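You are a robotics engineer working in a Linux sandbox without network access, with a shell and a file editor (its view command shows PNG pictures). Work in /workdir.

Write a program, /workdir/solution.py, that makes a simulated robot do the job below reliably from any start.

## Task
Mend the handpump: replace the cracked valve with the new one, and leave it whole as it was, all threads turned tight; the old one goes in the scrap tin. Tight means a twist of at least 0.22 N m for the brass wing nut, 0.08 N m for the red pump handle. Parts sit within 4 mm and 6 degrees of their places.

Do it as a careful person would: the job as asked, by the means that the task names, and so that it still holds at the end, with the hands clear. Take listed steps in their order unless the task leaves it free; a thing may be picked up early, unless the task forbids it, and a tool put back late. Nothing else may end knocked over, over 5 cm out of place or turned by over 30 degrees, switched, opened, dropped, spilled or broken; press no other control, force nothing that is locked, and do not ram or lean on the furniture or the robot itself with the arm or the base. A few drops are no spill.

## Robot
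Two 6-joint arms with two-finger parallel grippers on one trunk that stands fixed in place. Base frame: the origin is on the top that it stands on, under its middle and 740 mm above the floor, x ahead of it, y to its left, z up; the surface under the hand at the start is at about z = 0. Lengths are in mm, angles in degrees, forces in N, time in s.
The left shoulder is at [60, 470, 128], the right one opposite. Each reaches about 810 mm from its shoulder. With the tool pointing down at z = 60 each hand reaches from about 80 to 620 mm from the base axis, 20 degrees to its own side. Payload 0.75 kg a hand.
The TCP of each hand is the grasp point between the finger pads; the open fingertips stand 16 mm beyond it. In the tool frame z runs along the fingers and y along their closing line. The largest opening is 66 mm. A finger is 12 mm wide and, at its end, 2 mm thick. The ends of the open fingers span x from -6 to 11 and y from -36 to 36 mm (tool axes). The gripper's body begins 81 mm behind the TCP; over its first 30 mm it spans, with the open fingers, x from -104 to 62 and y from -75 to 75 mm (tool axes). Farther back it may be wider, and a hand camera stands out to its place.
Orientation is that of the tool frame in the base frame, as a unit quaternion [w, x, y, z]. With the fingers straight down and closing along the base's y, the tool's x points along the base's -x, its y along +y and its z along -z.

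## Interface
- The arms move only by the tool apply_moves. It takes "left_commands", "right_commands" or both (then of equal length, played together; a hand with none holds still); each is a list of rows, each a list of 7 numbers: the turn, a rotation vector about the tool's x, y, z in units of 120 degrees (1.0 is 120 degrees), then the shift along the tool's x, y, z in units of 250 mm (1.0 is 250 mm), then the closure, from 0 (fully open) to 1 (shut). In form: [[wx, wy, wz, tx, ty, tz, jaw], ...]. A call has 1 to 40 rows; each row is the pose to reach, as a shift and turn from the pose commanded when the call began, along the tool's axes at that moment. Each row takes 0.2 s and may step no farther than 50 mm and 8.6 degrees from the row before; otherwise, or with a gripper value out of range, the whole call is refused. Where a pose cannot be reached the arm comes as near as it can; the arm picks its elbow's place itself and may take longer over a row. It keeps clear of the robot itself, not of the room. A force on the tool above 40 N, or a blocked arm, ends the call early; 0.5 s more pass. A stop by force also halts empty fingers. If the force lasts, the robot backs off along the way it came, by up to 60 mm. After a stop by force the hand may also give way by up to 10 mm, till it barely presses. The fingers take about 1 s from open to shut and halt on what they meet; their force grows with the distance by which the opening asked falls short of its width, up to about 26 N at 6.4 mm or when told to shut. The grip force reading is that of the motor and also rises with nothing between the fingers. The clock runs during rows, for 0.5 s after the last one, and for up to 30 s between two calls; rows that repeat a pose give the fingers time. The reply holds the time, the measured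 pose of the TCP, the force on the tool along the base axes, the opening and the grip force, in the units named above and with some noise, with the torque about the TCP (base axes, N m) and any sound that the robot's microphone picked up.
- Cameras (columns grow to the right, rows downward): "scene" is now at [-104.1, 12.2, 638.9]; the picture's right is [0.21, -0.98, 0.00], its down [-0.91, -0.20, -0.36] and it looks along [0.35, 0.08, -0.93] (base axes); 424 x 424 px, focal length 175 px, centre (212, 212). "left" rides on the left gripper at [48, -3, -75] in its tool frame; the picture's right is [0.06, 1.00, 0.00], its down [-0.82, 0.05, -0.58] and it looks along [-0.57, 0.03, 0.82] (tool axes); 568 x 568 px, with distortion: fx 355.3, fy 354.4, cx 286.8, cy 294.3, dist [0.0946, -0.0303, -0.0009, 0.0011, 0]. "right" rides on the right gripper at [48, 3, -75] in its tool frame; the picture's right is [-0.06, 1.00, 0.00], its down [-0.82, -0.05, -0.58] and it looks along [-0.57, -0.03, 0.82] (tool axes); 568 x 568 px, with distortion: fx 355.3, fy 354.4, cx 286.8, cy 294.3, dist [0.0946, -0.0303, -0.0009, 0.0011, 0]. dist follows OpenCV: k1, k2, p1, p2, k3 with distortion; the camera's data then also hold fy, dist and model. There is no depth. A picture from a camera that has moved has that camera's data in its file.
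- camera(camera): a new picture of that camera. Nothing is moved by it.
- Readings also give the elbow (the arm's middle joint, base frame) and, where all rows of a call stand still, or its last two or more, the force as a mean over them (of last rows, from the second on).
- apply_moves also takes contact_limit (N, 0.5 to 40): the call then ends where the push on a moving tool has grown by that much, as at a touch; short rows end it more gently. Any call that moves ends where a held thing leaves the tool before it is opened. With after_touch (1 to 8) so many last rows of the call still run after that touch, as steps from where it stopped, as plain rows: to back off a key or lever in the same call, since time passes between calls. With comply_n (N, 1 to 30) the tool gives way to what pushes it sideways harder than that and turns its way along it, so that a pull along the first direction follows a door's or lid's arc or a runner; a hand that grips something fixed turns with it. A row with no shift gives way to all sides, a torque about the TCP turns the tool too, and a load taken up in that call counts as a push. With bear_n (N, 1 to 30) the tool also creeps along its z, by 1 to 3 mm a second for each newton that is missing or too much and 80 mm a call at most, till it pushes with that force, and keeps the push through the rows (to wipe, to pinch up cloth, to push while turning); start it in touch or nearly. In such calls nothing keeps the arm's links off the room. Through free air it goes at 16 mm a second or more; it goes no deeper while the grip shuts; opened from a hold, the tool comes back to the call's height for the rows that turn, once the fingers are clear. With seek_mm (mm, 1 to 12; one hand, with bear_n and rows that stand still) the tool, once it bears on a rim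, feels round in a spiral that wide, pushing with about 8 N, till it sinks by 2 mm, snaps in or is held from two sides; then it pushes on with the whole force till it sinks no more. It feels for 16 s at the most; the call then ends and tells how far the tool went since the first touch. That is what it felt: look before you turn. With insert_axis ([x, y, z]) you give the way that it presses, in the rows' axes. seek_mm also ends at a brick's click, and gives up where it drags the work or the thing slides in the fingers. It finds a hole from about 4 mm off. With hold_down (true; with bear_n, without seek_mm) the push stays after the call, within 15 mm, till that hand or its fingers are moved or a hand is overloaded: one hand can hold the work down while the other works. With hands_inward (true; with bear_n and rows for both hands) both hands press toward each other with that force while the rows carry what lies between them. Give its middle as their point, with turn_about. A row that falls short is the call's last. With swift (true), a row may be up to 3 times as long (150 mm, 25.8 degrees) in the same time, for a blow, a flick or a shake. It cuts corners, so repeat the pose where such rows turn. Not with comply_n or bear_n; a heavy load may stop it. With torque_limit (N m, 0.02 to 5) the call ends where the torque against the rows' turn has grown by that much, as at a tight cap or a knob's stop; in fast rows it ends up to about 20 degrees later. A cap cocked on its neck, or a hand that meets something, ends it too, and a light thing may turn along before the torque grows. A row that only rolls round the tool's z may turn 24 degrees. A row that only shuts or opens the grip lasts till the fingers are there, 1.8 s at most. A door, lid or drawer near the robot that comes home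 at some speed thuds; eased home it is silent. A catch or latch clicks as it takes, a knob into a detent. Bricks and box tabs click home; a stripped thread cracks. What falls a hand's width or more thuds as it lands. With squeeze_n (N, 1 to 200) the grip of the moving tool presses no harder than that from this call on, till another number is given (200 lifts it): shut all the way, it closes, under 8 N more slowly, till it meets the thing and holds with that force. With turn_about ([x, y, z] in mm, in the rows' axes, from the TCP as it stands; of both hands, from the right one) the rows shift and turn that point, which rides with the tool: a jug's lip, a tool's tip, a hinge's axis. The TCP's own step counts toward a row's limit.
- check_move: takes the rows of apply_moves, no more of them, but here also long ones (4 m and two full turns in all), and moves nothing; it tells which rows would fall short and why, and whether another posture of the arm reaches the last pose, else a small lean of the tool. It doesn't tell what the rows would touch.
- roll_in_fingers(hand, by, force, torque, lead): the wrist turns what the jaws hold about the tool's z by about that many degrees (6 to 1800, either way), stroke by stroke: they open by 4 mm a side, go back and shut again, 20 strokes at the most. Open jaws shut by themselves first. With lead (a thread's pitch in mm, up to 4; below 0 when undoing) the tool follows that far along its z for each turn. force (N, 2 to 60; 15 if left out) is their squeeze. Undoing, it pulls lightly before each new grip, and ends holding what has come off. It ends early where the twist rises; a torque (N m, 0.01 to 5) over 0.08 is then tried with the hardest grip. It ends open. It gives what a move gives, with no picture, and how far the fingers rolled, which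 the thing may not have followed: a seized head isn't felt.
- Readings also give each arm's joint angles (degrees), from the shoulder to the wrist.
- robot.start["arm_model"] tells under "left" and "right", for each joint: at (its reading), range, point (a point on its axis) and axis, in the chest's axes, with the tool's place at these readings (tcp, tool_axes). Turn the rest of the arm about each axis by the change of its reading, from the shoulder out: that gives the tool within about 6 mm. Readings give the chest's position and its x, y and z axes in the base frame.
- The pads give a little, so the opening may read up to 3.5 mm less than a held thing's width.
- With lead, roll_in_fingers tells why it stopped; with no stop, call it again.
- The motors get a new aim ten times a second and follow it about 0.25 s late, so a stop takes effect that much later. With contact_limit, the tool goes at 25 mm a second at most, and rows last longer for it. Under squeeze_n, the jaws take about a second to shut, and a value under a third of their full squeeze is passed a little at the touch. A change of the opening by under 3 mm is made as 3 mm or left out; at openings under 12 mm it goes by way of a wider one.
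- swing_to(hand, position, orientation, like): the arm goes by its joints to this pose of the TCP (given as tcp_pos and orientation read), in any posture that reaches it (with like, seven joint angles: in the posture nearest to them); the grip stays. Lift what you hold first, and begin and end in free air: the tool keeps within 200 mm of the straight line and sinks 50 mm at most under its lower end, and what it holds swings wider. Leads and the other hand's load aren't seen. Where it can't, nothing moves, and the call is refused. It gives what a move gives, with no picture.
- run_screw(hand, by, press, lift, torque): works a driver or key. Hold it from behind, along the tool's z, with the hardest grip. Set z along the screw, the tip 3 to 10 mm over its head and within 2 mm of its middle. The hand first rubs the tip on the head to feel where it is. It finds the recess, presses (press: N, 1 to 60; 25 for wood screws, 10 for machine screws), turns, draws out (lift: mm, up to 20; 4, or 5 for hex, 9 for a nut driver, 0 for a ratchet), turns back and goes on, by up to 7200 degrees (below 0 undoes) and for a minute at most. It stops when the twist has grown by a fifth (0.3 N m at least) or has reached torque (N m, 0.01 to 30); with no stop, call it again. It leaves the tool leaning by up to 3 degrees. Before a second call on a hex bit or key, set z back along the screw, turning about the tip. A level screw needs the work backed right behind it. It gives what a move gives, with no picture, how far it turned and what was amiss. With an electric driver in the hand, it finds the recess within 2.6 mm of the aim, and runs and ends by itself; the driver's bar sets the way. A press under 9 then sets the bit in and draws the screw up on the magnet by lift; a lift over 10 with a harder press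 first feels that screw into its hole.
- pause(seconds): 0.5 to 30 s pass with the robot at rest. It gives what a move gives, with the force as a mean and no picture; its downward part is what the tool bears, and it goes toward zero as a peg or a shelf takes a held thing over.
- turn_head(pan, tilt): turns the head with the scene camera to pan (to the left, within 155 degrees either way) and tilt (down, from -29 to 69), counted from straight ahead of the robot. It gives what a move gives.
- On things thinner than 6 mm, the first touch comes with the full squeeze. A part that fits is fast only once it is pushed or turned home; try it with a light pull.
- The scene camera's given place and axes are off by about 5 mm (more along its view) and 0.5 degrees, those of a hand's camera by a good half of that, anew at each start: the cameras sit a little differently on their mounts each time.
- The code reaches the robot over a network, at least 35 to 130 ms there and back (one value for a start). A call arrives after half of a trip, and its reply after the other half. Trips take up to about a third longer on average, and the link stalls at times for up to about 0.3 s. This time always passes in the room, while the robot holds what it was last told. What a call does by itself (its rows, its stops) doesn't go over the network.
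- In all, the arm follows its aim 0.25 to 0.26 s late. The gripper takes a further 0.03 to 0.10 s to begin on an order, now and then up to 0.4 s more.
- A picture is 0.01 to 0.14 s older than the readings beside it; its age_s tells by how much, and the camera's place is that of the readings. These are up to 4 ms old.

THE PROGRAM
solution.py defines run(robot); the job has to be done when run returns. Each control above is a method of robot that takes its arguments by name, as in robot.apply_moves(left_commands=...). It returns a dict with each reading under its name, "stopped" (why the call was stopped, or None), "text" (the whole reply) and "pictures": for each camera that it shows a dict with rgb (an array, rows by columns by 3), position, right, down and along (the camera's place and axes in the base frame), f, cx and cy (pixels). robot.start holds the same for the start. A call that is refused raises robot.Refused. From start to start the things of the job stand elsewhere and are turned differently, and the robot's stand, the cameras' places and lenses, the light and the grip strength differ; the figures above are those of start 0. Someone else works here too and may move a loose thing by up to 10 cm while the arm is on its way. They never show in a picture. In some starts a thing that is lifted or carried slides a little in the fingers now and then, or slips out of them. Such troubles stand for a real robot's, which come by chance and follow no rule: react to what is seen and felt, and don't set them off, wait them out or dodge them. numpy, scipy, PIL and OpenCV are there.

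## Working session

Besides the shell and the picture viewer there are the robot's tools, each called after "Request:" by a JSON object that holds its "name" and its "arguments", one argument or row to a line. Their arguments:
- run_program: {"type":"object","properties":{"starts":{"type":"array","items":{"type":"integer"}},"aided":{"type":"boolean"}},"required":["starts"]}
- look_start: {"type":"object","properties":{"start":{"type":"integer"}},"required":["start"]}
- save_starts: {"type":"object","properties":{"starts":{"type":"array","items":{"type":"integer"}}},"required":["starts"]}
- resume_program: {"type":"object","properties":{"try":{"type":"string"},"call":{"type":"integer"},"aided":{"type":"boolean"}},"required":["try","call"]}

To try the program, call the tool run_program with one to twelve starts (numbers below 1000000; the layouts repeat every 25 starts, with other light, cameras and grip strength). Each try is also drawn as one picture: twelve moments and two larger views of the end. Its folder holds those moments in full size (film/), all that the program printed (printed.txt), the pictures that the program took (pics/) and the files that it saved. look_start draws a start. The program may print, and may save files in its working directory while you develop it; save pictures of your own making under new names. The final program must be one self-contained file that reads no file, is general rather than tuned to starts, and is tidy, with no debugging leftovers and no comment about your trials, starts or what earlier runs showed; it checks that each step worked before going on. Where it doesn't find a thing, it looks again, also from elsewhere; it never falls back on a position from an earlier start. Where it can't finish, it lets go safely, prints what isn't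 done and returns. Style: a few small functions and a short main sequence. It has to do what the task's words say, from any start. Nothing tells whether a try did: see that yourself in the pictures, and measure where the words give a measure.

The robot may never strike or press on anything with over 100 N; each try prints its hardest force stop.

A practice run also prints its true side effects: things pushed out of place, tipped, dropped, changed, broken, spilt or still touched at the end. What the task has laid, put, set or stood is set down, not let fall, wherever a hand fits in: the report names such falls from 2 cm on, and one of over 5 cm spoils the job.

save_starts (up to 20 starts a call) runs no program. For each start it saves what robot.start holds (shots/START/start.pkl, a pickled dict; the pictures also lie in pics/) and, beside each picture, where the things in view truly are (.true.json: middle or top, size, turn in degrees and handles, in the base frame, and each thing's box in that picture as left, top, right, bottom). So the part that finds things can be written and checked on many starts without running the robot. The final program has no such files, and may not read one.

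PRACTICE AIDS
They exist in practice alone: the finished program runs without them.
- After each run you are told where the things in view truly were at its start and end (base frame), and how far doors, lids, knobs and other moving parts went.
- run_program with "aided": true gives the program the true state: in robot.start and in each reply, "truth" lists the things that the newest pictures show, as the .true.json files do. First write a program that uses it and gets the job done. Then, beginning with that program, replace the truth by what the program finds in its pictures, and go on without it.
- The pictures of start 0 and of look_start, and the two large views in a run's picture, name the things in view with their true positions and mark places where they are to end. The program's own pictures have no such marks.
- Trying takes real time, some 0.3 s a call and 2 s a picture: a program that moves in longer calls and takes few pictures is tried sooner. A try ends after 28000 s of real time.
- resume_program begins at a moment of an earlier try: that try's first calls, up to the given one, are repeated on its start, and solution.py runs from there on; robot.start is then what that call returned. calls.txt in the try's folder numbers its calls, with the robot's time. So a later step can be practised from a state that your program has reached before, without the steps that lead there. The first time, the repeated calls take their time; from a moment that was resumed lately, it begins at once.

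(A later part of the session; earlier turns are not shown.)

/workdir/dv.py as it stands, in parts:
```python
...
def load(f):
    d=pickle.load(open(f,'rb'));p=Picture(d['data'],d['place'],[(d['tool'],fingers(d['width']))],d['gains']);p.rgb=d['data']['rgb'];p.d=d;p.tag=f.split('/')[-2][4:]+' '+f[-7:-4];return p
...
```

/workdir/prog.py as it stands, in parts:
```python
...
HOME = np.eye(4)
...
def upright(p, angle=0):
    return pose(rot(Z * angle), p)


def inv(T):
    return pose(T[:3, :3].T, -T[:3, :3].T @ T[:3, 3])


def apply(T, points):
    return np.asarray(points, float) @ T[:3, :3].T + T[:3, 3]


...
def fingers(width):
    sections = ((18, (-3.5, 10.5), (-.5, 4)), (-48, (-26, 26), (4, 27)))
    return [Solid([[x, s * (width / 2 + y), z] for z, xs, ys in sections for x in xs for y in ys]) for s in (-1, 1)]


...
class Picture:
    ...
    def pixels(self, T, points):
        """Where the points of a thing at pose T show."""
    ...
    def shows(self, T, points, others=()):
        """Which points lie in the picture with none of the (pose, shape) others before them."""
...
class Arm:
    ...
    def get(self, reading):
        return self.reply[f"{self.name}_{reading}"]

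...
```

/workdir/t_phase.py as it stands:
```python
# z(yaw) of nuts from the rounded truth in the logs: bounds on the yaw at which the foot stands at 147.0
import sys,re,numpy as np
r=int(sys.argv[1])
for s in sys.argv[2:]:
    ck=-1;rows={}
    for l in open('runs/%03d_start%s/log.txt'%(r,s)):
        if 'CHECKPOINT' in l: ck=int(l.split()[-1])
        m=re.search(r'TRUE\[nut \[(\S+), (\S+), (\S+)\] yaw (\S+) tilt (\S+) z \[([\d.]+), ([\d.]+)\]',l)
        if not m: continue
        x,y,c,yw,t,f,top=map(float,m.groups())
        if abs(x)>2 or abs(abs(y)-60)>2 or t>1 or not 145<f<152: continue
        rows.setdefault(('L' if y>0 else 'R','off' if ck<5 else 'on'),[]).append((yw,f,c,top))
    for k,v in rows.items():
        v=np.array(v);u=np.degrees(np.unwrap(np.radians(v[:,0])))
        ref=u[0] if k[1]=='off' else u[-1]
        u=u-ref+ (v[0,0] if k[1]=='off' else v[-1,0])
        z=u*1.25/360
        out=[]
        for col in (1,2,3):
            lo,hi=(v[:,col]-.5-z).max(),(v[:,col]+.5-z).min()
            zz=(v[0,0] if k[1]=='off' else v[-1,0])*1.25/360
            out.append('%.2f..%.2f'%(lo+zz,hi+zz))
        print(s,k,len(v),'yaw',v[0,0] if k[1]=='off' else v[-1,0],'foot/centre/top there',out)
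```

Request:
{"name": "run_program", "arguments": {
  "starts": [50,51,52],
  "aided": true
}}

```text
start 50: the program ran to its end; ended at 1002 s after 784 calls; force stops 0; side effects: none; picture: runs/035_start50/film.png
truly, at the start (base frame, mm): new valve middle [65.0, 251.0, 11.0], turned -73.0 degrees; pump barrel middle [105.0, 80.0, 85.0], turned -90.0 degrees; pump piston middle [130.0, 80.0, 130.0], turned -90.0 degrees; pump head plate middle [130.0, 80.0, 141.0], turned -90.0 degrees; brass wing nut middle [130.0, 140.0, 158.0], turned -90.0 degrees; brass wing nut middle [130.0, 20.0, 158.0], turned -90.0 degrees; red pump handle middle [130.0, 80.0, 215.0], turned -90.0 degrees; cis scrap top [20.0, -144.0, 4.0], turned -77.0 degrees; leaflet middle [411.0, 381.0, 133.0], turned -81.0 degrees; press ring middle [280.0, -160.0, 18.0], turned -98.0 degrees
truly, at the end (base frame, mm): new valve middle [65.0, 251.0, 11.0], turned -73.0 degrees; pump barrel middle [105.0, 80.0, 85.0], turned -90.0 degrees; pump piston middle [131.0, 79.0, 130.0], turned -95.0 degrees; pump head plate middle [129.0, 80.0, 141.0], turned -91.0 degrees; brass wing nut middle [130.0, 140.0, 158.0], turned -91.0 degrees; brass wing nut middle [130.0, 20.0, 161.0], turned -173.0 degrees; red pump handle middle [130.0, 79.0, 215.0], turned -95.0 degrees; cis scrap top [20.0, -144.0, 4.0], turned -77.0 degrees; leaflet middle [411.0, 381.0, 133.0], turned -81.0 degrees; press ring middle [280.0, -160.0, 18.0], turned -98.0 degrees
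t 1001.5

start 51: the program ran to its end; ended at 1431 s after 1125 calls; force stops 0; side effects: none; picture: runs/035_start51/film.png
truly, at the start (base frame, mm): pump barrel middle [105.0, 80.0, 85.0], turned -90.0 degrees; pump head plate middle [130.0, 80.0, 141.0], turned -90.0 degrees; brass wing nut middle [130.0, 140.0, 158.0], turned -90.0 degrees; brass wing nut middle [130.0, 20.0, 158.0], turned -90.0 degrees; red pump handle middle [130.0, 80.0, 215.0], turned -90.0 degrees; cis scrap top [93.0, -214.0, 4.0], turned -55.0 degrees; leaflet middle [427.0, 285.0, 133.0], turned -93.0 degrees; press ring middle [280.0, -160.0, 18.0], turned -98.0 degrees
truly, at the end (base frame, mm): new valve middle [237.0, 150.0, 11.0], turned 8.0 degrees; pump barrel middle [106.0, 81.0, 85.0], turned -88.0 degrees; pump piston middle [131.0, 80.0, 130.0], turned -90.0 degrees; pump head plate middle [131.0, 81.0, 141.0], turned -90.0 degrees; brass wing nut middle [130.0, 140.0, 158.0], turned -89.0 degrees; brass wing nut middle [433.0, -170.0, 12.0], turned 180.0 degrees; red pump handle middle [131.0, 80.0, 215.0], turned -90.0 degrees; cis scrap top [93.0, -214.0, 4.0], turned -55.0 degrees; leaflet middle [427.0, 285.0, 133.0], turned -93.0 degrees; press ring middle [280.0, -160.0, 18.0], turned -98.0 degrees; scrap tin middle [93.0, -214.0, 15.0], turned -55.0 degrees
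t 1430.6

start 52: the program ran to its end; ended at 1397 s after 1121 calls; force stops 0; side effects: none; picture: runs/035_start52/film.png
truly, at the start (base frame, mm): pump barrel middle [105.0, 80.0, 85.0], turned -90.0 degrees; pump head plate middle [130.0, 80.0, 141.0], turned -90.0 degrees; leaflet middle [341.0, 326.0, 133.0], turned -103.0 degrees; scrap tin middle [96.0, -277.0, 15.0], turned -72.0 degrees; press ring middle [280.0, -160.0, 18.0], turned -98.0 degrees
truly, at the end (base frame, mm): new valve middle [0.0, 225.0, 11.0], turned -49.0 degrees; pump barrel middle [105.0, 79.0, 85.0], turned -89.0 degrees; pump piston middle [130.0, 80.0, 130.0], turned -90.0 degrees; pump head plate middle [130.0, 81.0, 141.0], turned -90.0 degrees; brass wing nut middle [130.0, 140.0, 158.0], turned -89.0 degrees; brass wing nut middle [431.0, -169.0, 12.0], turned 176.0 degrees; red pump handle middle [130.0, 80.0, 215.0], turned -90.0 degrees; cis scrap top [96.0, -277.0, 4.0], turned -72.0 degrees; leaflet middle [341.0, 326.0, 133.0], turned -103.0 degrees; press ring middle [280.0, -160.0, 18.0], turned -98.0 degrees; scrap tin middle [96.0, -277.0, 15.0], turned -72.0 degrees
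t 1397.0
```

```bash
cd /workdir; echo 50; python3 st.py 35 50 c end D | tail -16; for s in 51 52; do echo $s; python3 st.py 35 $s c end D | grep 'on stud';  python3 st.py 35 $s c end D | tail -5; done; python3 st.py 35 50 b c | grep 'on stud'; ./lg 35 50 "tighten" 300 c d | tail -22 | sed -E 's/p\[[^]]*\] side [-0-9]+ lean [0-9]+ F\[[^]]*\]//' | cut -c1-140
```

```text
50
721 l gap1.4 seen86 T-93/148 side93 w16.7 6:-94,10:-95,6:-97,7:-103,6:-109,10:-115,8:-121,11:-127,14:-133,10:-139,12:-145,10:-152,10:-157,11:-163,10:-170,10:-176,10:178,8:174, ->0.21 s-1 M0.03 w16.7
747 l gap1.3 seen-6 T174/148 side90 w38.6 8:172,8:171,6:170,7:163,5:157,2:152,4:146,8:140,6:133,8:128,13:122,15:116,8:110,11:104,8:98,8:92,11:86,12:85, ->0.23 s-0 M0.08 w38.9
772 l gap0.9 seen-96 T85/147 side91 w16.7 6:83,8:82,5:80,8:74,3:68,3:62,8:56,7:50,9:44,9:38,4:32,5:26,5:20,7:14,8:7,6:1,8:-4,8:-7, ->0.21 s-0 M0.06 w16.7
797 l gap0.6 seen173 T-7/147 side89 w38.6 6:-8,6:-10,11:-11,8:-17,6:-23,6:-29,7:-35,5:-41,6:-47,7:-53,2:-59,8:-65,19:-71,24:-76,26:-78,28:-79,30:-81,29:-82,33:-83,27:-84,34:-86,36:-87,36:-88,33:-90,19:-91,47:-91,43:-91, ->0.73 s-1
828 l gap0.2 seen89 T-91/147 side95 w16.7 19:-91,21:-91,19:-91,16:-91,13:-91,12:-91,3:-91,14:-91,43:-91,78:-91,88:-91, ->1.34 s60 M0.77 w16.5
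841.1 c635 CHECKPOINT d
857 r gap1.4 seen96 T-84/148 side-80 w16.7  ->p[ s7 M-0.03 w16.7
870 r gap1.9 seen-177 T3/148 side3 w16.7  ->p[ s8 M-0.1 w16.7
881 r gap1.5 seen-170 T8/148 side-79 w38.9  ->p[ s8 M-0.06 w38.9
894 r gap2.0 seen-84 T96/149 side-80 w16.7  ->p[ s7 M-0.11 w16.7
905 r gap3.3 seen2 T-178/149 side2 w16.7  ->p[ s7 M-0.08 w16.7
909.7 c691 CHECKPOINT e
926 l gap1.0 seen88 T-91/147 side2 w38.9 -35:-89,-33:-87,-33:-85,-36:-83,-29:-81,-29:-79,-25:-77,-26:-75,-22:-73,-19:-71,-21:-70,-18:-67,-14:-66,-14:-64,-9:-62,-10:-59,-10:-57,-10:-55,-9:-53,-11:-52,-9:-49,-10:-47,-9:-45,-1:-43, -
948.0 c729 CHECKPOINT f
958 l gap0.7 seen136 T-43/147 side53 w38.6 7:-44,7:-46,10:-47,10:-53,8:-59,14:-65,17:-71,22:-77,27:-79,30:-80,30:-81,34:-82,32:-84,35:-85,38:-86,35:-87,33:-89,34:-90,36:-91,42:-91,30:-91, ->0.63 s-0 M0.21 w38.9
984 l gap0.3 seen89 T-91/147 side95 w16.7 19:-91,20:-91,16:-91,16:-91,9:-91,10:-91,4:-91,14:-91,44:-91,69:-91,86:-91, ->1.25 s61 M0.41 w16.5
51
1085.9 c861 on stud ([ 0.3 60.1 154.5] yaw 91.7 tilt 0.2) TRUE[nut [0, 60, 166] yaw -89.0 
1331 l gap1.6 seen87 T-94/148 side93 w16.6  ->0 s2 M0.1 w16.6
1343 l gap1.6 seen-6 T174/148 side91 w38.7  ->0 s2 M0.12 w38.5
1354 l gap1.0 seen-95 T85/147 side91 w16.6 6:84,7:83,12:81,4:75,13:69,6:63,6:57,10:51,12:45,15:39,10:33,16:27,12:21,15:15,7:8,10:2,14:-4,9:-6, ->0.23 s-1 M0.08 w16.6
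1380 l gap0.8 seen173 T-7/147 side89 w38.5 9:-8,6:-10,8:-11,6:-17,6:-23,13:-28,13:-35,9:-41,12:-47,11:-53,9:-59,13:-65,20:-71,24:-72,25:-73,28:-75,29:-76,31:-77,34:-79,32:-80,37:-81,38:-83,34:-84,37:-85,38:-86,39:-87,40:-89,40:-89
1414 l gap0.6 seen90 T-89/147 side95 w16.9 22:-89,18:-89,18:-89,11:-89,11:-89,5:-89,14:-89,44:-89,67:-89,90:-89, ->1.27 s61 M0.78 w16.6
52
1074.8 c862 on stud ([ 0.5 59.6 154.4] yaw 90.8 tilt 1.4) TRUE[nut [0, 60, 166] yaw -89.0 
1294 l gap1.6 seen87 T-94/148 side94 w16.6  ->0 s2 M0.1 w16.6
1305 l gap1.4 seen-5 T174/148 side91 w38.6 7:173,6:171,4:170,11:164,8:158,1:152,7:146,8:140,10:134,8:128,3:122,9:116,8:110,9:104,5:98,8:92,5:86,10:84, ->0.22 s-1 M0.04 w38.4
1327 l gap1.2 seen-96 T83/147 side90 w16.6 3:81,6:80,7:78,6:72,5:66,8:60,11:54,5:48,8:42,8:36,8:30,6:23,8:18,8:11,9:5,9:-1,11:-7,9:-8, ->0.19 s0 M0.06 w16.6
1350 l gap0.9 seen173 T-8/147 side89 w38.6 6:-10,3:-11,7:-13,8:-19,6:-25,5:-31,9:-37,6:-42,9:-48,8:-54,12:-60,16:-66,25:-72,27:-73,25:-74,25:-75,33:-77,28:-78,29:-79,32:-80,32:-80,33:-81,34:-83,37:-83,35:-84,35:-85,37:-87,38:-88,3
1382 l gap0.5 seen92 T-89/147 side95 w16.8 6:-89,9:-89,13:-89,10:-89,8:-89,2:-89,21:-89,40:-89,60:-89,100:-89, ->1.29 s62 M0.99 w16.4
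469.6 c335 on stud ([ 0.4 60.4 154.2] yaw 90.7 tilt 0.5) TRUE[nut [0, 60, 165] yaw -90.0 t
811.0 c603 tighten -75.00 -75.11  M[-0.14, -0.03, 0.3] w38.9/33.2 T[nut [0, 60, 158] yaw -81.0 t0 z [147.0, 170.0]]
811.8 c604 tighten -76.50 -76.35  M[-0.04, 0.06, 0.29] w38.9/33.1 T[nut [0, 60, 158] yaw -82.0 t0 z [147.0, 170.0]]
812.6 c605 tighten -78.00 -78.31  M[-0.1, -0.06, 0.33] w38.9/33.0 T[nut [0, 60, 158] yaw -83.0 t0 z [147.0, 170.0]]
813.4 c606 tighten -79.50 -79.29  M[0.03, 0.0, 0.27] w38.9/32.8 T[nut [0, 60, 158] yaw -84.0 t0 z [147.0, 170.0]]
814.2 c607 tighten -81.00 -80.93  M[0.06, 0.0, 0.34] w38.9/33.1 T[nut [0, 60, 158] yaw -86.0 t0 z [147.0, 170.0]]
815.0 c608 tighten -82.50 -82.44  M[-0.08, 0.03, 0.36] w38.9/33.1 T[nut [0, 60, 158] yaw -87.0 t0 z [147.0, 170.0]]
815.8 c609 tighten -84.00 -83.92  M[0.0, -0.02, 0.36] w38.9/33.2 T[nut [0, 60, 158] yaw -88.0 t0 z [147.0, 170.0]]
816.5 c610 tighten -85.50 -85.52  M[-0.12, 0.01, 0.33] w38.9/32.5 T[nut [0, 60, 158] yaw -90.0 t0 z [147.0, 170.0]]
817.3 c611 tighten -87.00 -86.75  M[0.09, 0.0, 0.19] w38.9/33.1 T[nut [0, 60, 158] yaw -91.0 t0 z [147.0, 170.0]]
818.1 c612 tighten -88.50 -88.35  M[0.01, -0.01, 0.47] w38.9/33.0 T[nut [0, 60, 158] yaw -91.0 t0 z [147.0, 170.0]]
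818.9 c613 tighten -88.72 271.14  M[-0.05, 0.02, 0.43] w38.9/32.8 T[nut [0, 60, 158] yaw -91.0 t0 z [147.0, 170.0]]
828.8 c622 tighten -1.50 -1.62  M[0.05, -0.01, 0.19] w16.7/32.9 T[nut [0, 60, 158] yaw -91.0 t0 z [147.0, 170.0]]
829.6 c623 tighten -3.00 -2.81  M[-0.03, -0.04, 0.21] w16.7/32.9 T[nut [0, 60, 158] yaw -91.0 t0 z [147.0, 170.0]]
830.4 c624 tighten -4.50 -4.43  M[0.07, -0.05, 0.19] w16.7/32.9 T[nut [0, 60, 158] yaw -91.0 t0 z [147.0, 170.0]]
831.2 c625 tighten -6.00 -6.01  M[0.09, -0.01, 0.16] w16.7/32.8 T[nut [0, 60, 158] yaw -91.0 t0 z [147.0, 170.0]]
832.0 c626 tighten -7.50 -7.60  M[0.03, -0.01, 0.13] w16.7/32.9 T[nut [0, 60, 158] yaw -91.0 t0 z [147.0, 170.0]]
832.8 c627 tighten -13.50 -13.27  M[-0.01, 0.0, 0.12] w16.7/33.3 T[nut [0, 60, 158] yaw -91.0 t0 z [147.0, 170.0]]
833.6 c628 tighten -19.50 -19.70  M[0.07, 0.03, 0.03] w16.2/33.0 T[nut [0, 60, 158] yaw -91.0 t0 z [147.0, 170.0]]
834.4 c629 tighten -25.50 -25.32  M[-0.03, -0.01, 0.14] w15.9/33.0 T[nut [0, 60, 158] yaw -91.0 t0 z [147.0, 170.0]]
835.2 c630 tighten -31.50 -31.24  M[0.06, -0.12, 0.43] w15.9/32.7 T[nut [0, 60, 158] yaw -91.0 t0 z [147.0, 170.0]]
836.1 c631 tighten -33.00 -32.72  M[-0.24, -0.15, 0.78] w16.2/33.3 T[nut [0, 60, 158] yaw -91.0 t0 z [147.0, 170.0]]
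836.9 c632 tighten -34.50 -34.31  M[-0.31, -0.29, 0.88] w16.5/33.1 T[nut [0, 60, 158] yaw -91.0 t0 z [147.0, 170.0]]
```

```bash
cd /workdir; for s in 31 32 33 36; do ./lg 33 $s "TRUE\[valve" 300 3 8 | sed -E 's/\[[-0-9. ]{24,}\]//; s/F\[[^]]*\] M\[[^]]*\]//; s/ +/ /g' | cut -c1-190 | awk 'NR<=2 || /insert/ || /see new/' | tail -7; echo; done; python3 - <<'E'
import pickle,glob
for f in sorted(glob.glob('/workdir/runs/033_start32/p*.pkl')):
    d=pickle.load(open(f,'rb'))
    n=int(f[-7:-4])
    if 95<n<135:
        t=[(x['name'],x.get('centre'),x.get('size'),x.get('yaw'),x.get('tilt'),x.get('foot_top_z'),[k for k in x if k not in('name','centre','size','yaw','tilt','foot_top_z','box')]) for x in d['truth'] if 'valve' in x['name'] or 'base' in x['name']]
        if t and t!=globals().get('last'): print(n,t)
        last=t
E
```

```text
1039.4 c770 see new valve 0.98 ([25. 180. 0.5] yaw 2.8 t0.2) T[valve [25, 179, 11] yaw -171.0 t0 z [0.0, 21.0]]
1055.8 c779 see new valve 0.95 ([1.6 -0.1 54.9] yaw -59.6 t0.1) T[valve [1, 0, 65] yaw 128.0 t0 z [54.0, 76.0]]
1063.6 c789 see new valve 0.97 ([0.6 -0.9 43.6] yaw -59.7 t0.5) T[valve [0, -1, 55] yaw 128.0 t1 z [44.0, 65.0]]
1067.9 c795 see new valve 0.96 ([0.3 -0.3 43.7] yaw -59.2 t0.4) T[valve [0, 0, 55] yaw 128.0 t0 z [44.0, 65.0]]
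1074.5 c804 see new valve 0.89 ([-0.3 1.4 30.4] yaw -59.6 t0.5) T[valve [-1, 2, 41] yaw 127.0 t0 z [30.0, 52.0]]
1074.5 c804 insert new valve (0, 0) ([-0.9 1.4 30.1] yaw -59.6 t0.3) T[valve [-1, 2, 41] yaw 127.0 t0 z [30.0, 52.0]]
1075.8 c806 see new valve 0.97 ([-0.1 1.8 30. ] yaw -59.5 t0.0) T[valve [-1, 2, 41] yaw 127.0 t0 z [30.0, 51.0]]

1032.2 c763 see new valve 0.97 ([30.8 199.7 0.3] yaw 0.3 t0.1) T[valve [31, 198, 11] yaw 22.0 t0 z [0.0, 21.0]]
1048.4 c772 see new valve 0.89 ([1.1 0.2 54. ] yaw -78.3 t0.4) T[valve [1, 0, 65] yaw -58.0 t0 z [54.0, 76.0]]
1055.9 c782 see new valve 0.85 ([0.1 -0.8 44.7] yaw -77.9 t0.2) T[valve [0, -1, 56] yaw -58.0 t0 z [45.0, 66.0]]
1060.1 c788 see new valve 0.91 ([0. -0.4 43.2] yaw -80.7 t0.2) T[valve [0, 0, 54] yaw -59.0 t0 z [43.0, 65.0]]
1066.5 c797 see new valve 0.90 ([0.8 0.3 29.8] yaw -79.8 t0.1) T[valve [0, 0, 41] yaw -59.0 t0 z [30.0, 51.0]]
1066.5 c797 insert new valve (0, 0) ([0.3 0.2 30. ] yaw -79.8 t0.1) T[valve [0, 0, 41] yaw -59.0 t0 z [30.0, 51.0]]
1067.6 c799 see new valve 0.98 ([0.3 -0.1 29.4] yaw -79.4 t0.0) T[valve [0, 0, 41] yaw -59.0 t0 z [30.0, 51.0]]

1064.1 c789 see new valve 0.96 ([-0.7 -0.3 55.4] yaw -119.0 t0.1) T[valve [-1, 0, 66] yaw -164.0 t0 z [55.0, 76.0]]
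1065.6 c791 see new valve 0.93 ([-0.7 0. 43.6] yaw -119.2 t0.2) T[valve [-1, 0, 54] yaw -164.0 t0 z [44.0, 65.0]]
1069.8 c797 see new valve 0.96 ([-0.6 0.4 43.4] yaw -120.4 t0.2) T[valve [-1, 1, 54] yaw -164.0 t0 z [44.0, 65.0]]
1077.3 c807 see new valve 0.94 ([0.5 1. 42.4] yaw -120.9 t0.1) T[valve [0, 1, 54] yaw -164.0 t0 z [43.0, 64.0]]
1085.5 c818 see new valve 0.87 ([-0.3 0.5 29.4] yaw -119.5 t0.3) T[valve [-1, 0, 40] yaw -165.0 t0 z [30.0, 51.0]]
1085.5 c818 insert new valve (0, 0) ([-0.6 0.4 30. ] yaw -119.5 t0.3) T[valve [-1, 0, 40] yaw -165.0 t0 z [30.0, 51.0]]
1086.7 c820 see new valve 0.97 ([-0.4 0.4 29.6] yaw -118.6 t0.0) T[valve [-1, 0, 41] yaw -165.0 t0 z [30.0, 51.0]]

960.4 c705 grip cracked valve 20.50 p[1.4 1. 54.9] side -1 lean 27 w20.6/33.4 T[valve [0, 1, 41] yaw -90.0 t0 z [30.0, 51.0]]
1040.7 c758 see new valve 0.97 ([31.7 257.3 0.8] yaw -0.7 t0.4) T[valve [33, 258, 11] yaw -173.0 t0 z [0.0, 21.0]]
1058.4 c768 see new valve 0.95 ([-0.5 -1.1 52.1] yaw 9.7 t0.7) T[valve [-1, -1, 63] yaw -166.0 t1 z [52.0, 74.0]]
1063.8 c775 see new valve 0.97 ([-0.1 0.5 42.9] yaw 9.9 t0.1) T[valve [0, 1, 54] yaw -165.0 t0 z [43.0, 64.0]]
1070.6 c784 see new valve 0.94 ([0.2 -1.8 30.3] yaw 10.0 t0.6) T[valve [0, -2, 41] yaw -165.0 t0 z [30.0, 51.0]]
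1070.6 c784 insert new valve (0, 0) ([-0.3 -1.9 30. ] yaw 10.0 t0.7) T[valve [0, -2, 41] yaw -165.0 t0 z [30.0, 51.0]]
1072.2 c786 see new valve 0.93 ([-0.1 -1.6 30.1] yaw 10.1 t0.0) T[valve [-1, -1, 41] yaw -165.0 t0 z [30.0, 51.0]]

96 [('new valve', [161.0, 278.0, 11.0], [56.0, 56.0, 21.0], 22.0, 0, [0.0, 21.0], [])]
104 [('new valve', [161.0, 278.0, 11.0], [56.0, 56.0, 21.0], 22.0, 0, [0.0, 21.0], []), ('cracked valve', [130.0, 80.0, 41.0], [56.0, 56.0, 21.0], -90.0, 0, [30.0, 51.0], [])]
105 [('new valve', [161.0, 278.0, 11.0], [56.0, 56.0, 21.0], 22.0, 0, [0.0, 21.0], []), ('cracked valve', [329.0, -77.0, 11.0], [56.0, 56.0, 21.0], 55.0, 0, [0.0, 21.0], [])]
106 [('new valve', [161.0, 278.0, 11.0], [56.0, 56.0, 21.0], 22.0, 0, [0.0, 21.0], []), ('cracked valve', [391.0, -77.0, 11.0], [56.0, 56.0, 21.0], 46.0, 0, [0.0, 21.0], [])]
107 [('new valve', [161.0, 278.0, 11.0], [56.0, 56.0, 21.0], 22.0, 0, [0.0, 21.0], []), ('cracked valve', [427.0, -77.0, 11.0], [56.0, 56.0, 21.0], 45.0, 0, [0.0, 21.0], [])]
110 [('new valve', [161.0, 278.0, 11.0], [56.0, 56.0, 21.0], 22.0, 0, [0.0, 21.0], []), ('cracked valve', [163.0, -280.0, 83.0], [56.0, 56.0, 21.0], -155.0, 0, [72.0, 94.0], [])]
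111 [('new valve', [161.0, 278.0, 11.0], [56.0, 56.0, 21.0], 22.0, 0, [0.0, 21.0], []), ('cracked valve', [164.0, -272.0, 15.0], [56.0, 56.0, 21.0], -153.0, 0, [4.0, 25.0], [])]
113 [('new valve', [131.0, 80.0, 65.0], [56.0, 56.0, 21.0], -58.0, 0, [54.0, 76.0], []), ('cracked valve', [164.0, -272.0, 15.0], [56.0, 56.0, 21.0], -153.0, 0, [4.0, 25.0], [])]
114 [('new valve', [130.0, 79.0, 56.0], [56.0, 56.0, 21.0], -58.0, 0, [45.0, 66.0], []), ('cracked valve', [164.0, -272.0, 15.0], [56.0, 56.0, 21.0], -153.0, 0, [4.0, 25.0], [])]
115 [('new valve', [130.0, 80.0, 54.0], [56.0, 56.0, 21.0], -59.0, 0, [43.0, 65.0], []), ('cracked valve', [164.0, -272.0, 15.0], [56.0, 56.0, 21.0], -153.0, 0, [4.0, 25.0], [])]
116 [('new valve', [130.0, 80.0, 41.0], [56.0, 56.0, 21.0], -59.0, 0, [30.0, 51.0], []), ('cracked valve', [164.0, -272.0, 15.0], [56.0, 56.0, 21.0], -153.0, 0, [4.0, 25.0], [])]
123 [('new valve', [130.0, 79.0, 41.0], [56.0, 56.0, 21.0], -59.0, 0, [30.0, 51.0], []), ('cracked valve', [164.0, -272.0, 15.0], [56.0, 56.0, 21.0], -153.0, 0, [4.0, 25.0], [])]
130 [('new valve', [130.0, 80.0, 40.0], [56.0, 56.0, 21.0], -59.0, 0, [30.0, 51.0], []), ('cracked valve', [164.0, -272.0, 15.0], [56.0, 56.0, 21.0], -153.0, 0, [4.0, 25.0], [])]
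131 [('new valve', [131.0, 80.0, 40.0], [56.0, 56.0, 21.0], -58.0, 0, [30.0, 51.0], []), ('cracked valve', [164.0, -272.0, 15.0], [56.0, 56.0, 21.0], -153.0, 0, [4.0, 25.0], [])]
133 [('new valve', [131.0, 80.0, 40.0], [56.0, 56.0, 21.0], -58.0, 0, [30.0, 51.0], [])]
```

```bash
cd /workdir; for s in 33 36 43; do python3 st.py 33 $s 10 11 D | tail -2; done; python3 - <<'E'
import pickle,glob
for run in ('033_start33','033_start32','035_start52','035_start51'):
  seen={}
  for f in sorted(glob.glob('/workdir/runs/%s/p*.pkl'%run)):
    d=pickle.load(open(f,'rb'))
    for x in d['truth']:
        if 'nut' not in x['name']: seen[x['name']]=(f[-7:-4],x.get('centre'),x.get('yaw'),x.get('tilt'),x.get('foot_top_z'))
  print(run);[print('  ',k,v) for k,v in seen.items() if 'pump' in k or 'valve' in k]
E
```

```text
1628 l gap1.0 seen-95 T86/148 side91 w16.8 8:85,4:83,5:82,9:76,8:70,8:64,7:58,9:52,9:46,10:40,13:34,10:28,13:21,8:15,11:9,10:3,7:-3,8:-6, ->0.41 s-1 M0.09 w16.8
1652 l gap0.8 seen173 T-6/147 side89 w38.8 6:-7,9:-9,9:-10,9:-16,10:-22,5:-27,8:-33,9:-39,9:-46,6:-51,6:-57,10:-63,12:-69,6:-75,7:-81,5:-88,8:-93,8:-94, ->0.38 s-1 M0.05 w38.8
1628 l gap1.1 seen-92 T87/148 side94 w16.7 7:85,6:83,3:82,7:76,3:70,7:64,6:57,8:51,9:45,11:39,7:33,9:27,6:21,6:14,12:8,10:2,9:-4,6:-9, ->0.40 s-0 M0.07 w16.6
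1653 l gap0.9 seen170 T-10/147 side85 w38.6 9:-12,6:-13,8:-15,9:-20,4:-27,6:-32,9:-38,7:-44,11:-51,10:-56,8:-62,7:-68,8:-75,6:-80,10:-87,12:-92,13:-95, ->0.42 s0 M0.09 w38.8
1585 l gap1.1 seen-97 T84/148 side89 w16.8 6:83,7:82,6:80,5:74,7:68,9:62,11:56,10:50,6:44,11:38,7:32,11:26,7:20,8:14,8:8,12:2,7:-4,11:-5, ->0.38 s-1 M0.08 w16.8
1609 l gap0.9 seen174 T-5/147 side91 w38.8 5:-6,5:-8,6:-9,7:-15,10:-21,6:-27,7:-33,9:-39,10:-45,11:-51,8:-56,9:-63,13:-69,12:-75,14:-81,11:-87,7:-93,14:-95, ->0.36 s-1 M0.09 w38.9
033_start33
   new valve ('203', [129.0, 81.0, 40.0], -164.0, 0, [30.0, 51.0])
   pump barrel ('203', [106.0, 79.0, 85.0], -89.0, 0, [35.0, 135.0])
   pump piston ('203', [130.0, 81.0, 130.0], -90.0, 0, [51.0, 210.0])
   pump head plate ('203', [130.0, 81.0, 141.0], -91.0, 0, [135.0, 147.0])
   red pump handle ('203', [130.0, 81.0, 215.0], -90.0, 0, [201.0, 228.0])
   cracked valve ('203', [64.0, -223.0, 15.0], 43.0, 0, [4.0, 25.0])
033_start32
   new valve ('216', [131.0, 80.0, 40.0], -58.0, 0, [30.0, 51.0])
   pump barrel ('216', [106.0, 78.0, 85.0], -89.0, 0, [35.0, 135.0])
   pump piston ('216', [131.0, 80.0, 130.0], -90.0, 0, [51.0, 210.0])
   pump head plate ('216', [130.0, 81.0, 141.0], -90.0, 0, [135.0, 147.0])
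   red pump handle ('216', [131.0, 80.0, 215.0], -90.0, 0, [201.0, 228.0])
   cracked valve ('213', [164.0, -272.0, 15.0], -153.0, 0, [4.0, 25.0])
035_start52
   new valve ('112', [0.0, 225.0, 11.0], -49.0, 0, [0.0, 21.0])
   pump barrel ('141', [105.0, 79.0, 85.0], -89.0, 0, [35.0, 135.0])
   pump piston ('141', [130.0, 80.0, 130.0], -90.0, 0, [51.0, 210.0])
   pump head plate ('141', [130.0, 81.0, 141.0], -90.0, 0, [135.0, 147.0])
   red pump handle ('141', [130.0, 80.0, 215.0], -90.0, 0, [201.0, 228.0])
   cracked valve ('104', [130.0, 80.0, 41.0], -90.0, 0, [30.0, 51.0])
035_start51
   new valve ('136', [237.0, 150.0, 11.0], 8.0, 0, [0.0, 21.0])
   pump barrel ('136', [106.0, 81.0, 85.0], -88.0, 0, [35.0, 135.0])
   pump piston ('136', [131.0, 80.0, 130.0], -90.0, 0, [51.0, 210.0])
   pump head plate ('136', [131.0, 81.0, 141.0], -90.0, 0, [135.0, 147.0])
   red pump handle ('136', [131.0, 80.0, 215.0], -90.0, 0, [201.0, 228.0])
```

```bash
cd /workdir; sed -i 's/if .CHECKPOINT. in l: ck=int(l.split()\[-1\])/if "CHECKPOINT" in l: ck={"a":0,"b":6,"c":10}.get(l.split()[-1],int(l.split()[-1]) if l.split()[-1].isdigit() else 11)/' t_phase.py; python3 t_phase.py 35 51 52 | grep on; cat > t_v.py <<'E'
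import pickle,cv2,numpy as np
from prog import *
tiles=[]
for run,n,what in (('033_start32',104,'cracked'),('033_start32',106,'cracked'),('033_start32',112,'new'),('033_start32',114,'new'),('033_start32',117,'new'),('033_start32',109,'cracked')):
    d=pickle.load(open('/workdir/runs/%s/p%03d.pkl'%(run,n),'rb'))
    t=[x for x in d['truth'] if what in x['name']][0]
    p=Picture(d['data'],d['place'],[],d['gains']);c=p.pixels(HOME,np.array(t['centre'])-[130,80,0]).astype(int)
    im=cv2.copyMakeBorder(d['data']['rgb'],120,120,120,120,0)[c[1]:c[1]+240,c[0]:c[0]+240]
    if im.shape[:2]!=(240,240): im=d['data']['rgb']
    tiles.append(cv2.resize(im,(480,480),interpolation=cv2.INTER_CUBIC));print(n,t['yaw'])
cv2.imwrite('v/a.png',np.vstack([np.hstack(tiles[:3]),np.hstack(tiles[3:])])[...,::-1])
E
python3 t_v.py
```

```text
51 ('L', 'on') 90 yaw -89.0 foot/centre/top there ['146.91..146.77', '158.44..158.33', '169.91..169.77']
52 ('L', 'on') 108 yaw -89.0 foot/centre/top there ['146.90..146.76', '158.44..158.34', '169.92..169.76']
104 -90.0
106 46.0
112 22.0
114 -58.0
117 -59.0
109 45.0
```

View /workdir/v/a.png

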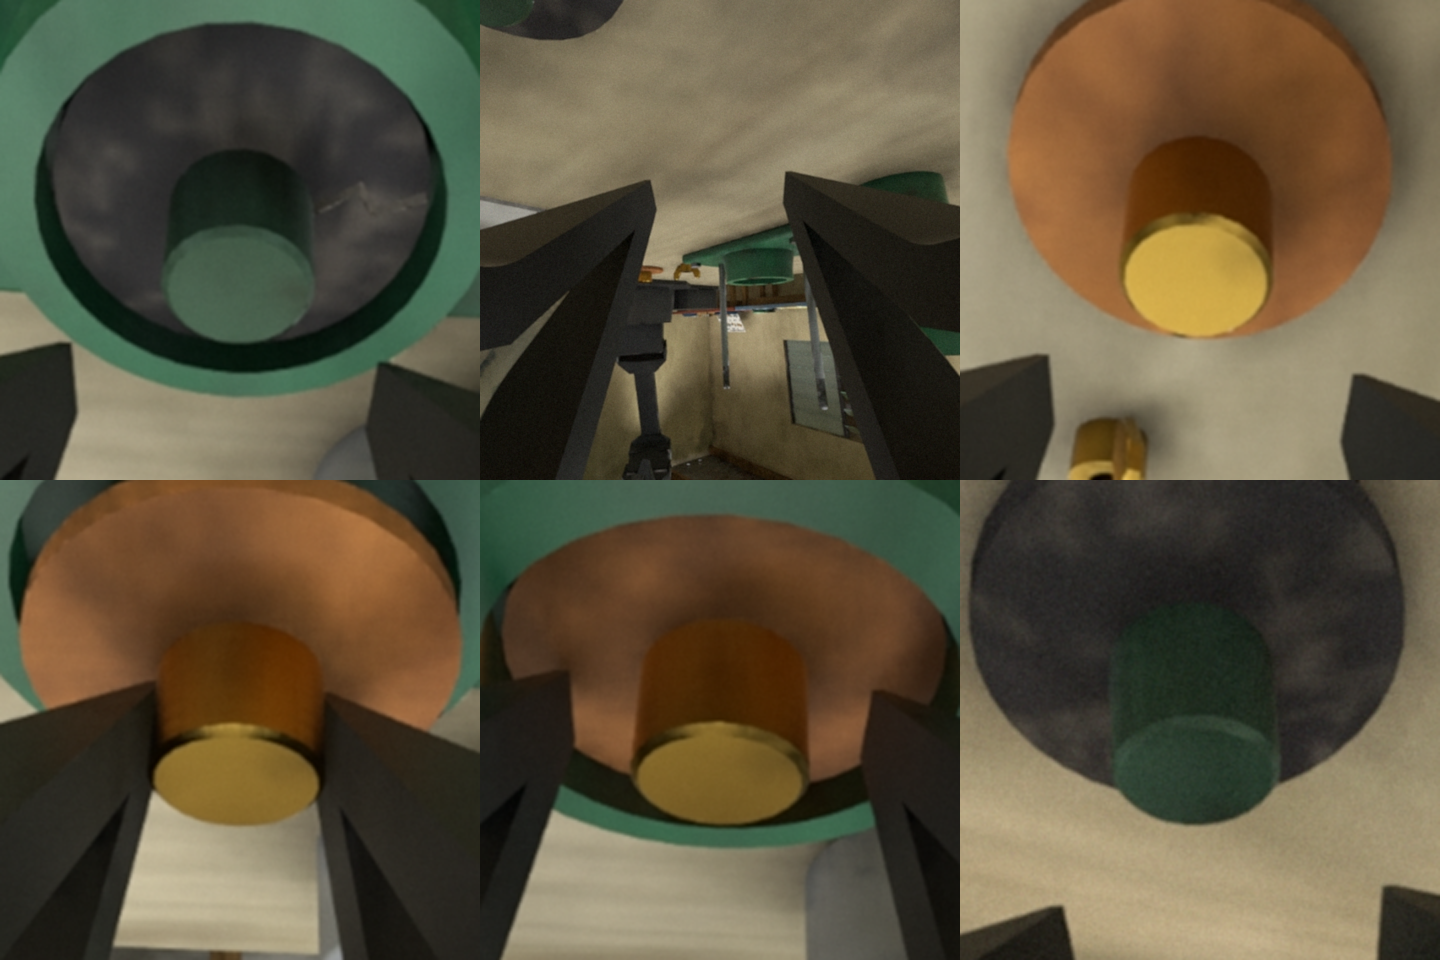

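View /workdir/runs/033_start33/film.png

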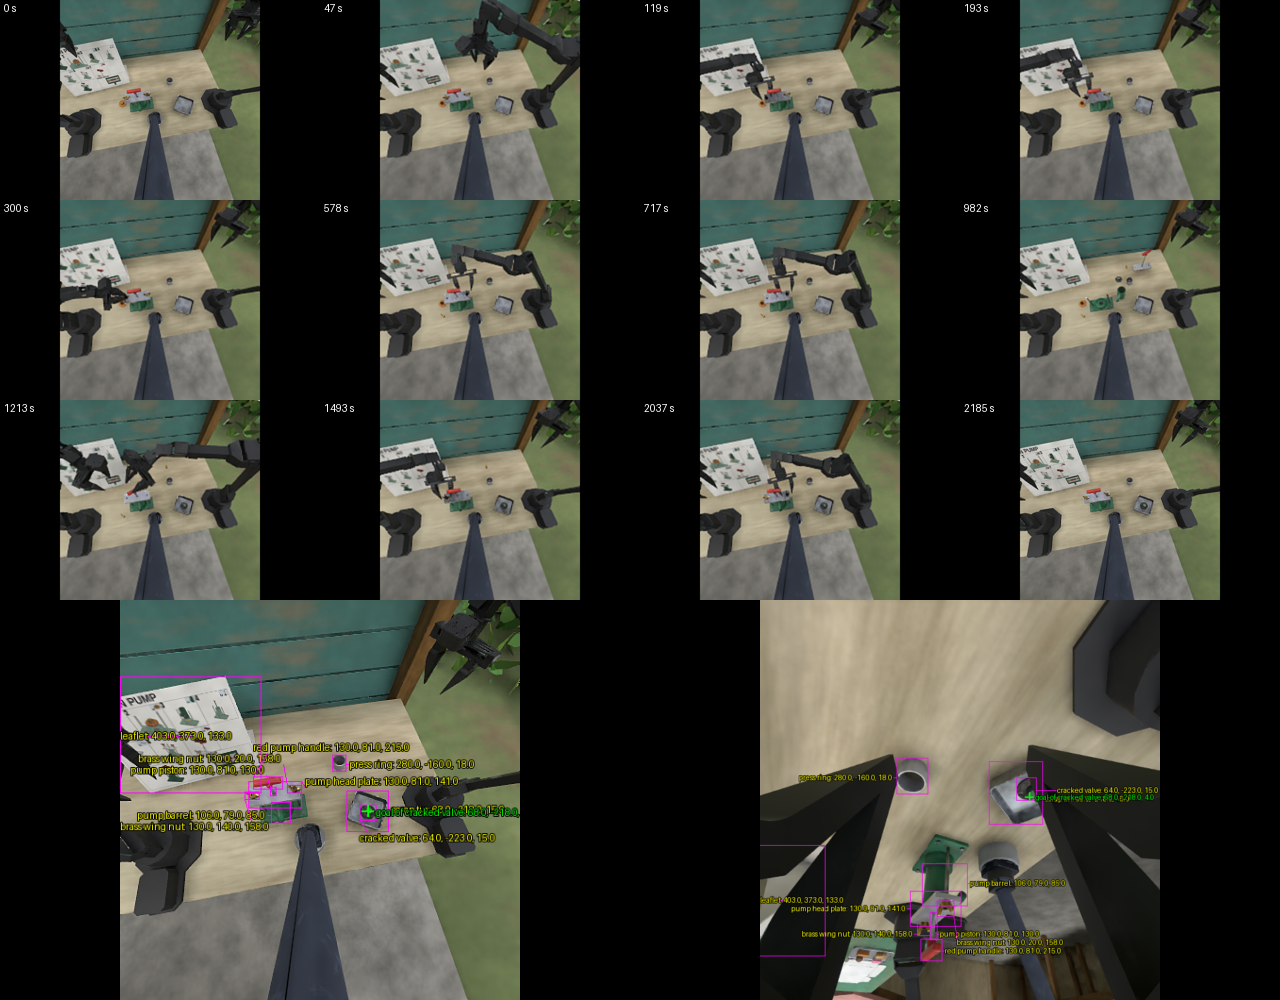

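```bash
cd /workdir; ls -t *.png v/*.png 2>/dev/null | head -40 | tr '\n' ' '; cat > t_leaf.py <<'E'
import pickle,glob,cv2,numpy as np
from prog import *
best=[]
for f in glob.glob('/workdir/runs/03[35]_start*/p0[0-2]*.pkl'):
    d=pickle.load(open(f,'rb'))
    L=[x for x in d['truth'] if 'leaflet' in x['name']]
    if not L: continue
    L=L[0];T=upright(np.array([*L['centre'][:2],0])-[130,80,0],L['yaw']+90)
    c=np.array([[50,210,265],[50,-210,265],[-96,-210,0],[-96,210,0.]])
    p=Picture(d['data'],d['place'],[],d['gains']);q=apply(inv(p.place)@T,c);px=p.pixels(T,c)
    if (q[:,2]>30).all():
        g=np.stack(np.meshgrid(np.linspace(0,1,12),np.linspace(0,1,9)),-1).reshape(-1,2)
        P3=c[0]+g[:,:1]*(c[1]-c[0])+g[:,1:]*(c[3]-c[0]);px=p.pixels(T,P3)
        p.in_front=[(d['tool'],fingers(d['width']))];vis=p.shows(T,P3).mean()
        best.append((vis**2*cv2.contourArea(np.float32(p.pixels(T,c)))**.5,vis,f,T))
best.sort(key=lambda b:-b[0]);out=[]
for sc,vis,f,T in best[:2]:
    print(sc,vis,f);d=pickle.load(open(f,'rb'));p=Picture(d['data'],d['place'],[],d['gains'])
    g=np.stack(np.meshgrid(np.linspace(0,1,1100),np.linspace(0,1,780)),-1)
    P3=c[0]+g[...,:1]*(c[1]-c[0])+g[...,1:]*(c[3]-c[0]);out.append(cv2.remap(d['data']['rgb'],np.float32(p.pixels(T,P3)),None,cv2.INTER_CUBIC))
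cv2.imwrite('v/a.png',np.vstack(out)[...,::-1])
E
python3 t_leaf.py; ls runs/00[2-6]*/ | head -30 | tr '\n' ' '
```

```text
v/a.png v/s.png v/b.png v/z.png v/all.png 221.14838893749157 0.4351851851851852 /workdir/runs/035_start52/p012.pkl
81.0018339981355 0.26851851851851855 /workdir/runs/033_start32/p012.pkl
runs/002_start1/: pics  runs/004_start0/: calls.txt film film.png pics printed.txt solution.py  runs/005_start0/: calls.txt film film.png l00_a.pkl l01_b.pkl l02_c.pkl l03_d.pkl l04_e.pkl l05_f.pkl l06_g.pkl l07_h.pkl l08_i.pkl l09_j.pkl l10_k.pkl pics printed.txt r00_a.pkl r01_b.pkl 
```

View /workdir/v/a.png

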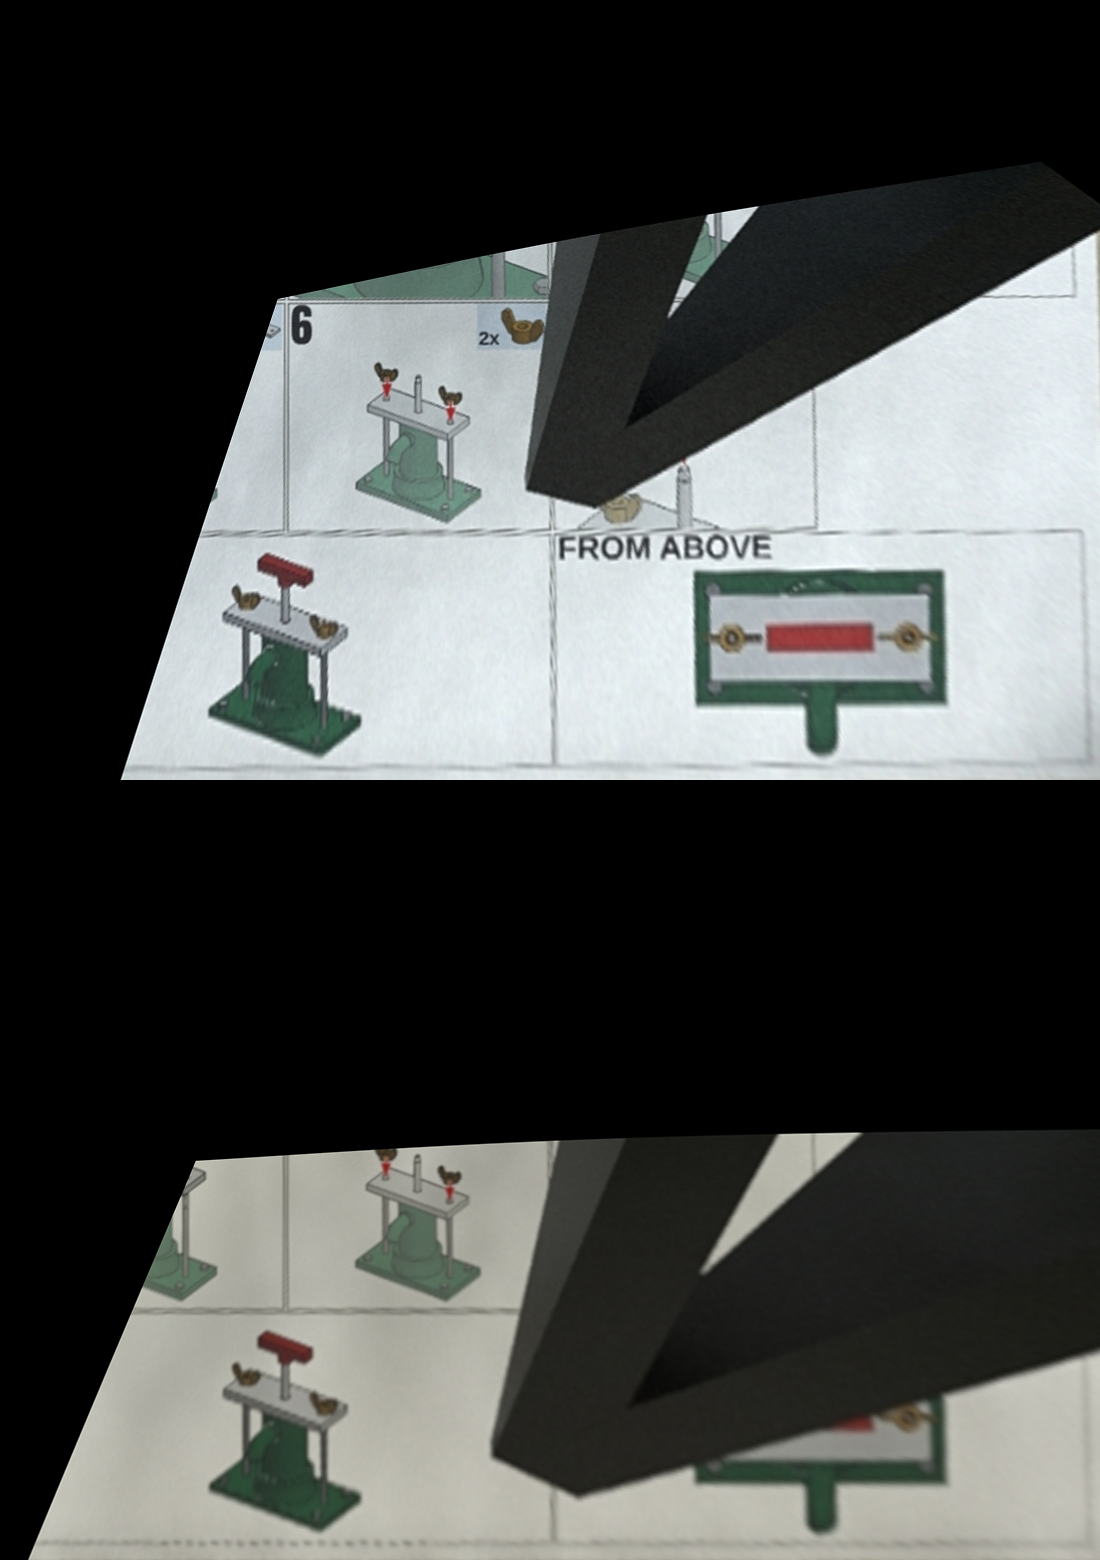

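```bash
cd /workdir; ls runs/004_start0/pics runs/005_start0/pics runs/006*/pics runs/002_start1/pics | grep png | tr '\n' ' '; python3 - <<'E'
import glob,cv2,numpy as np
fs=sorted(glob.glob('/workdir/runs/00[45]_start0/pics/*left*.png'))[:24]
t=[cv2.putText(cv2.resize(cv2.imread(f),(240,240),interpolation=cv2.INTER_AREA),f.split('/')[3][:3]+f.split('/')[-1][:3],(3,16),0,.6,(0,0,255),2) for f in fs]
t+=[t[0]*0]*(-len(t)%6)
cv2.imwrite('/workdir/v/a.png',np.vstack([np.hstack(t[i:i+6]) for i in range(0,len(t),6)]))
E
```

```text
000_left.png 000_right.png 000_scene.png 000_left.png 000_right.png 000_scene.png 002_left.png 000_left.png 000_right.png 000_scene.png 002_left.png 005_left.png 007_left.png 009_left.png 012_right.png 014_left.png 016_left.png 019_right.png 021_left.png 023_left.png 026_left.png 028_left.png 030_left.png 033_right.png 000_left.png 000_right.png 000_scene.png 
```

View /workdir/v/a.png

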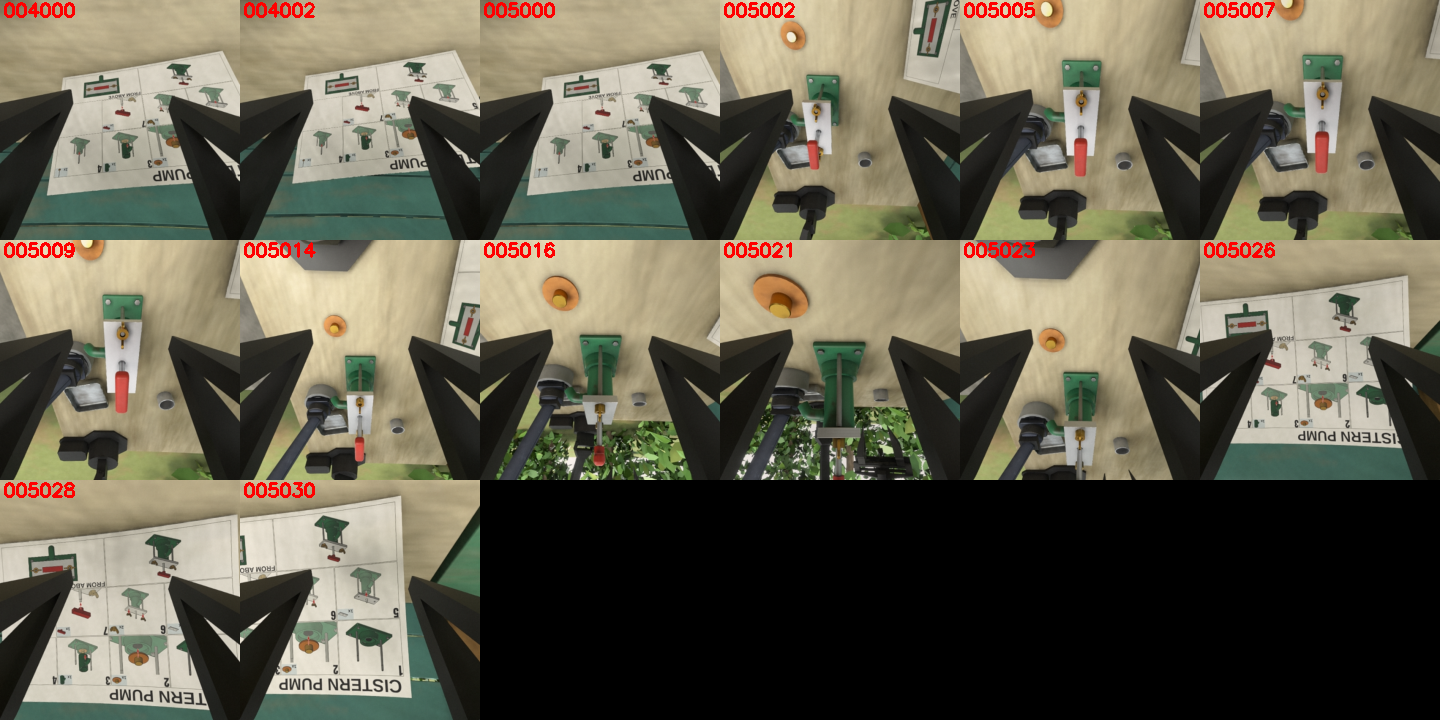

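```bash
cd /workdir; python3 - <<'E'
import cv2,numpy as np
a=cv2.imread('runs/005_start0/pics/028_left.png')[::-1,::-1];b=cv2.imread('runs/005_start0/pics/030_left.png')[::-1,::-1]
A=cv2.resize(a[60:300,130:480],None,fx=3.6,fy=3.6,interpolation=cv2.INTER_CUBIC);B=cv2.resize(b[70:310,160:510],None,fx=3.6,fy=3.6,interpolation=cv2.INTER_CUBIC)
cv2.imwrite('v/a.png',np.vstack([A[:640],B[:640]]))
E
```

```text
(no output)
```

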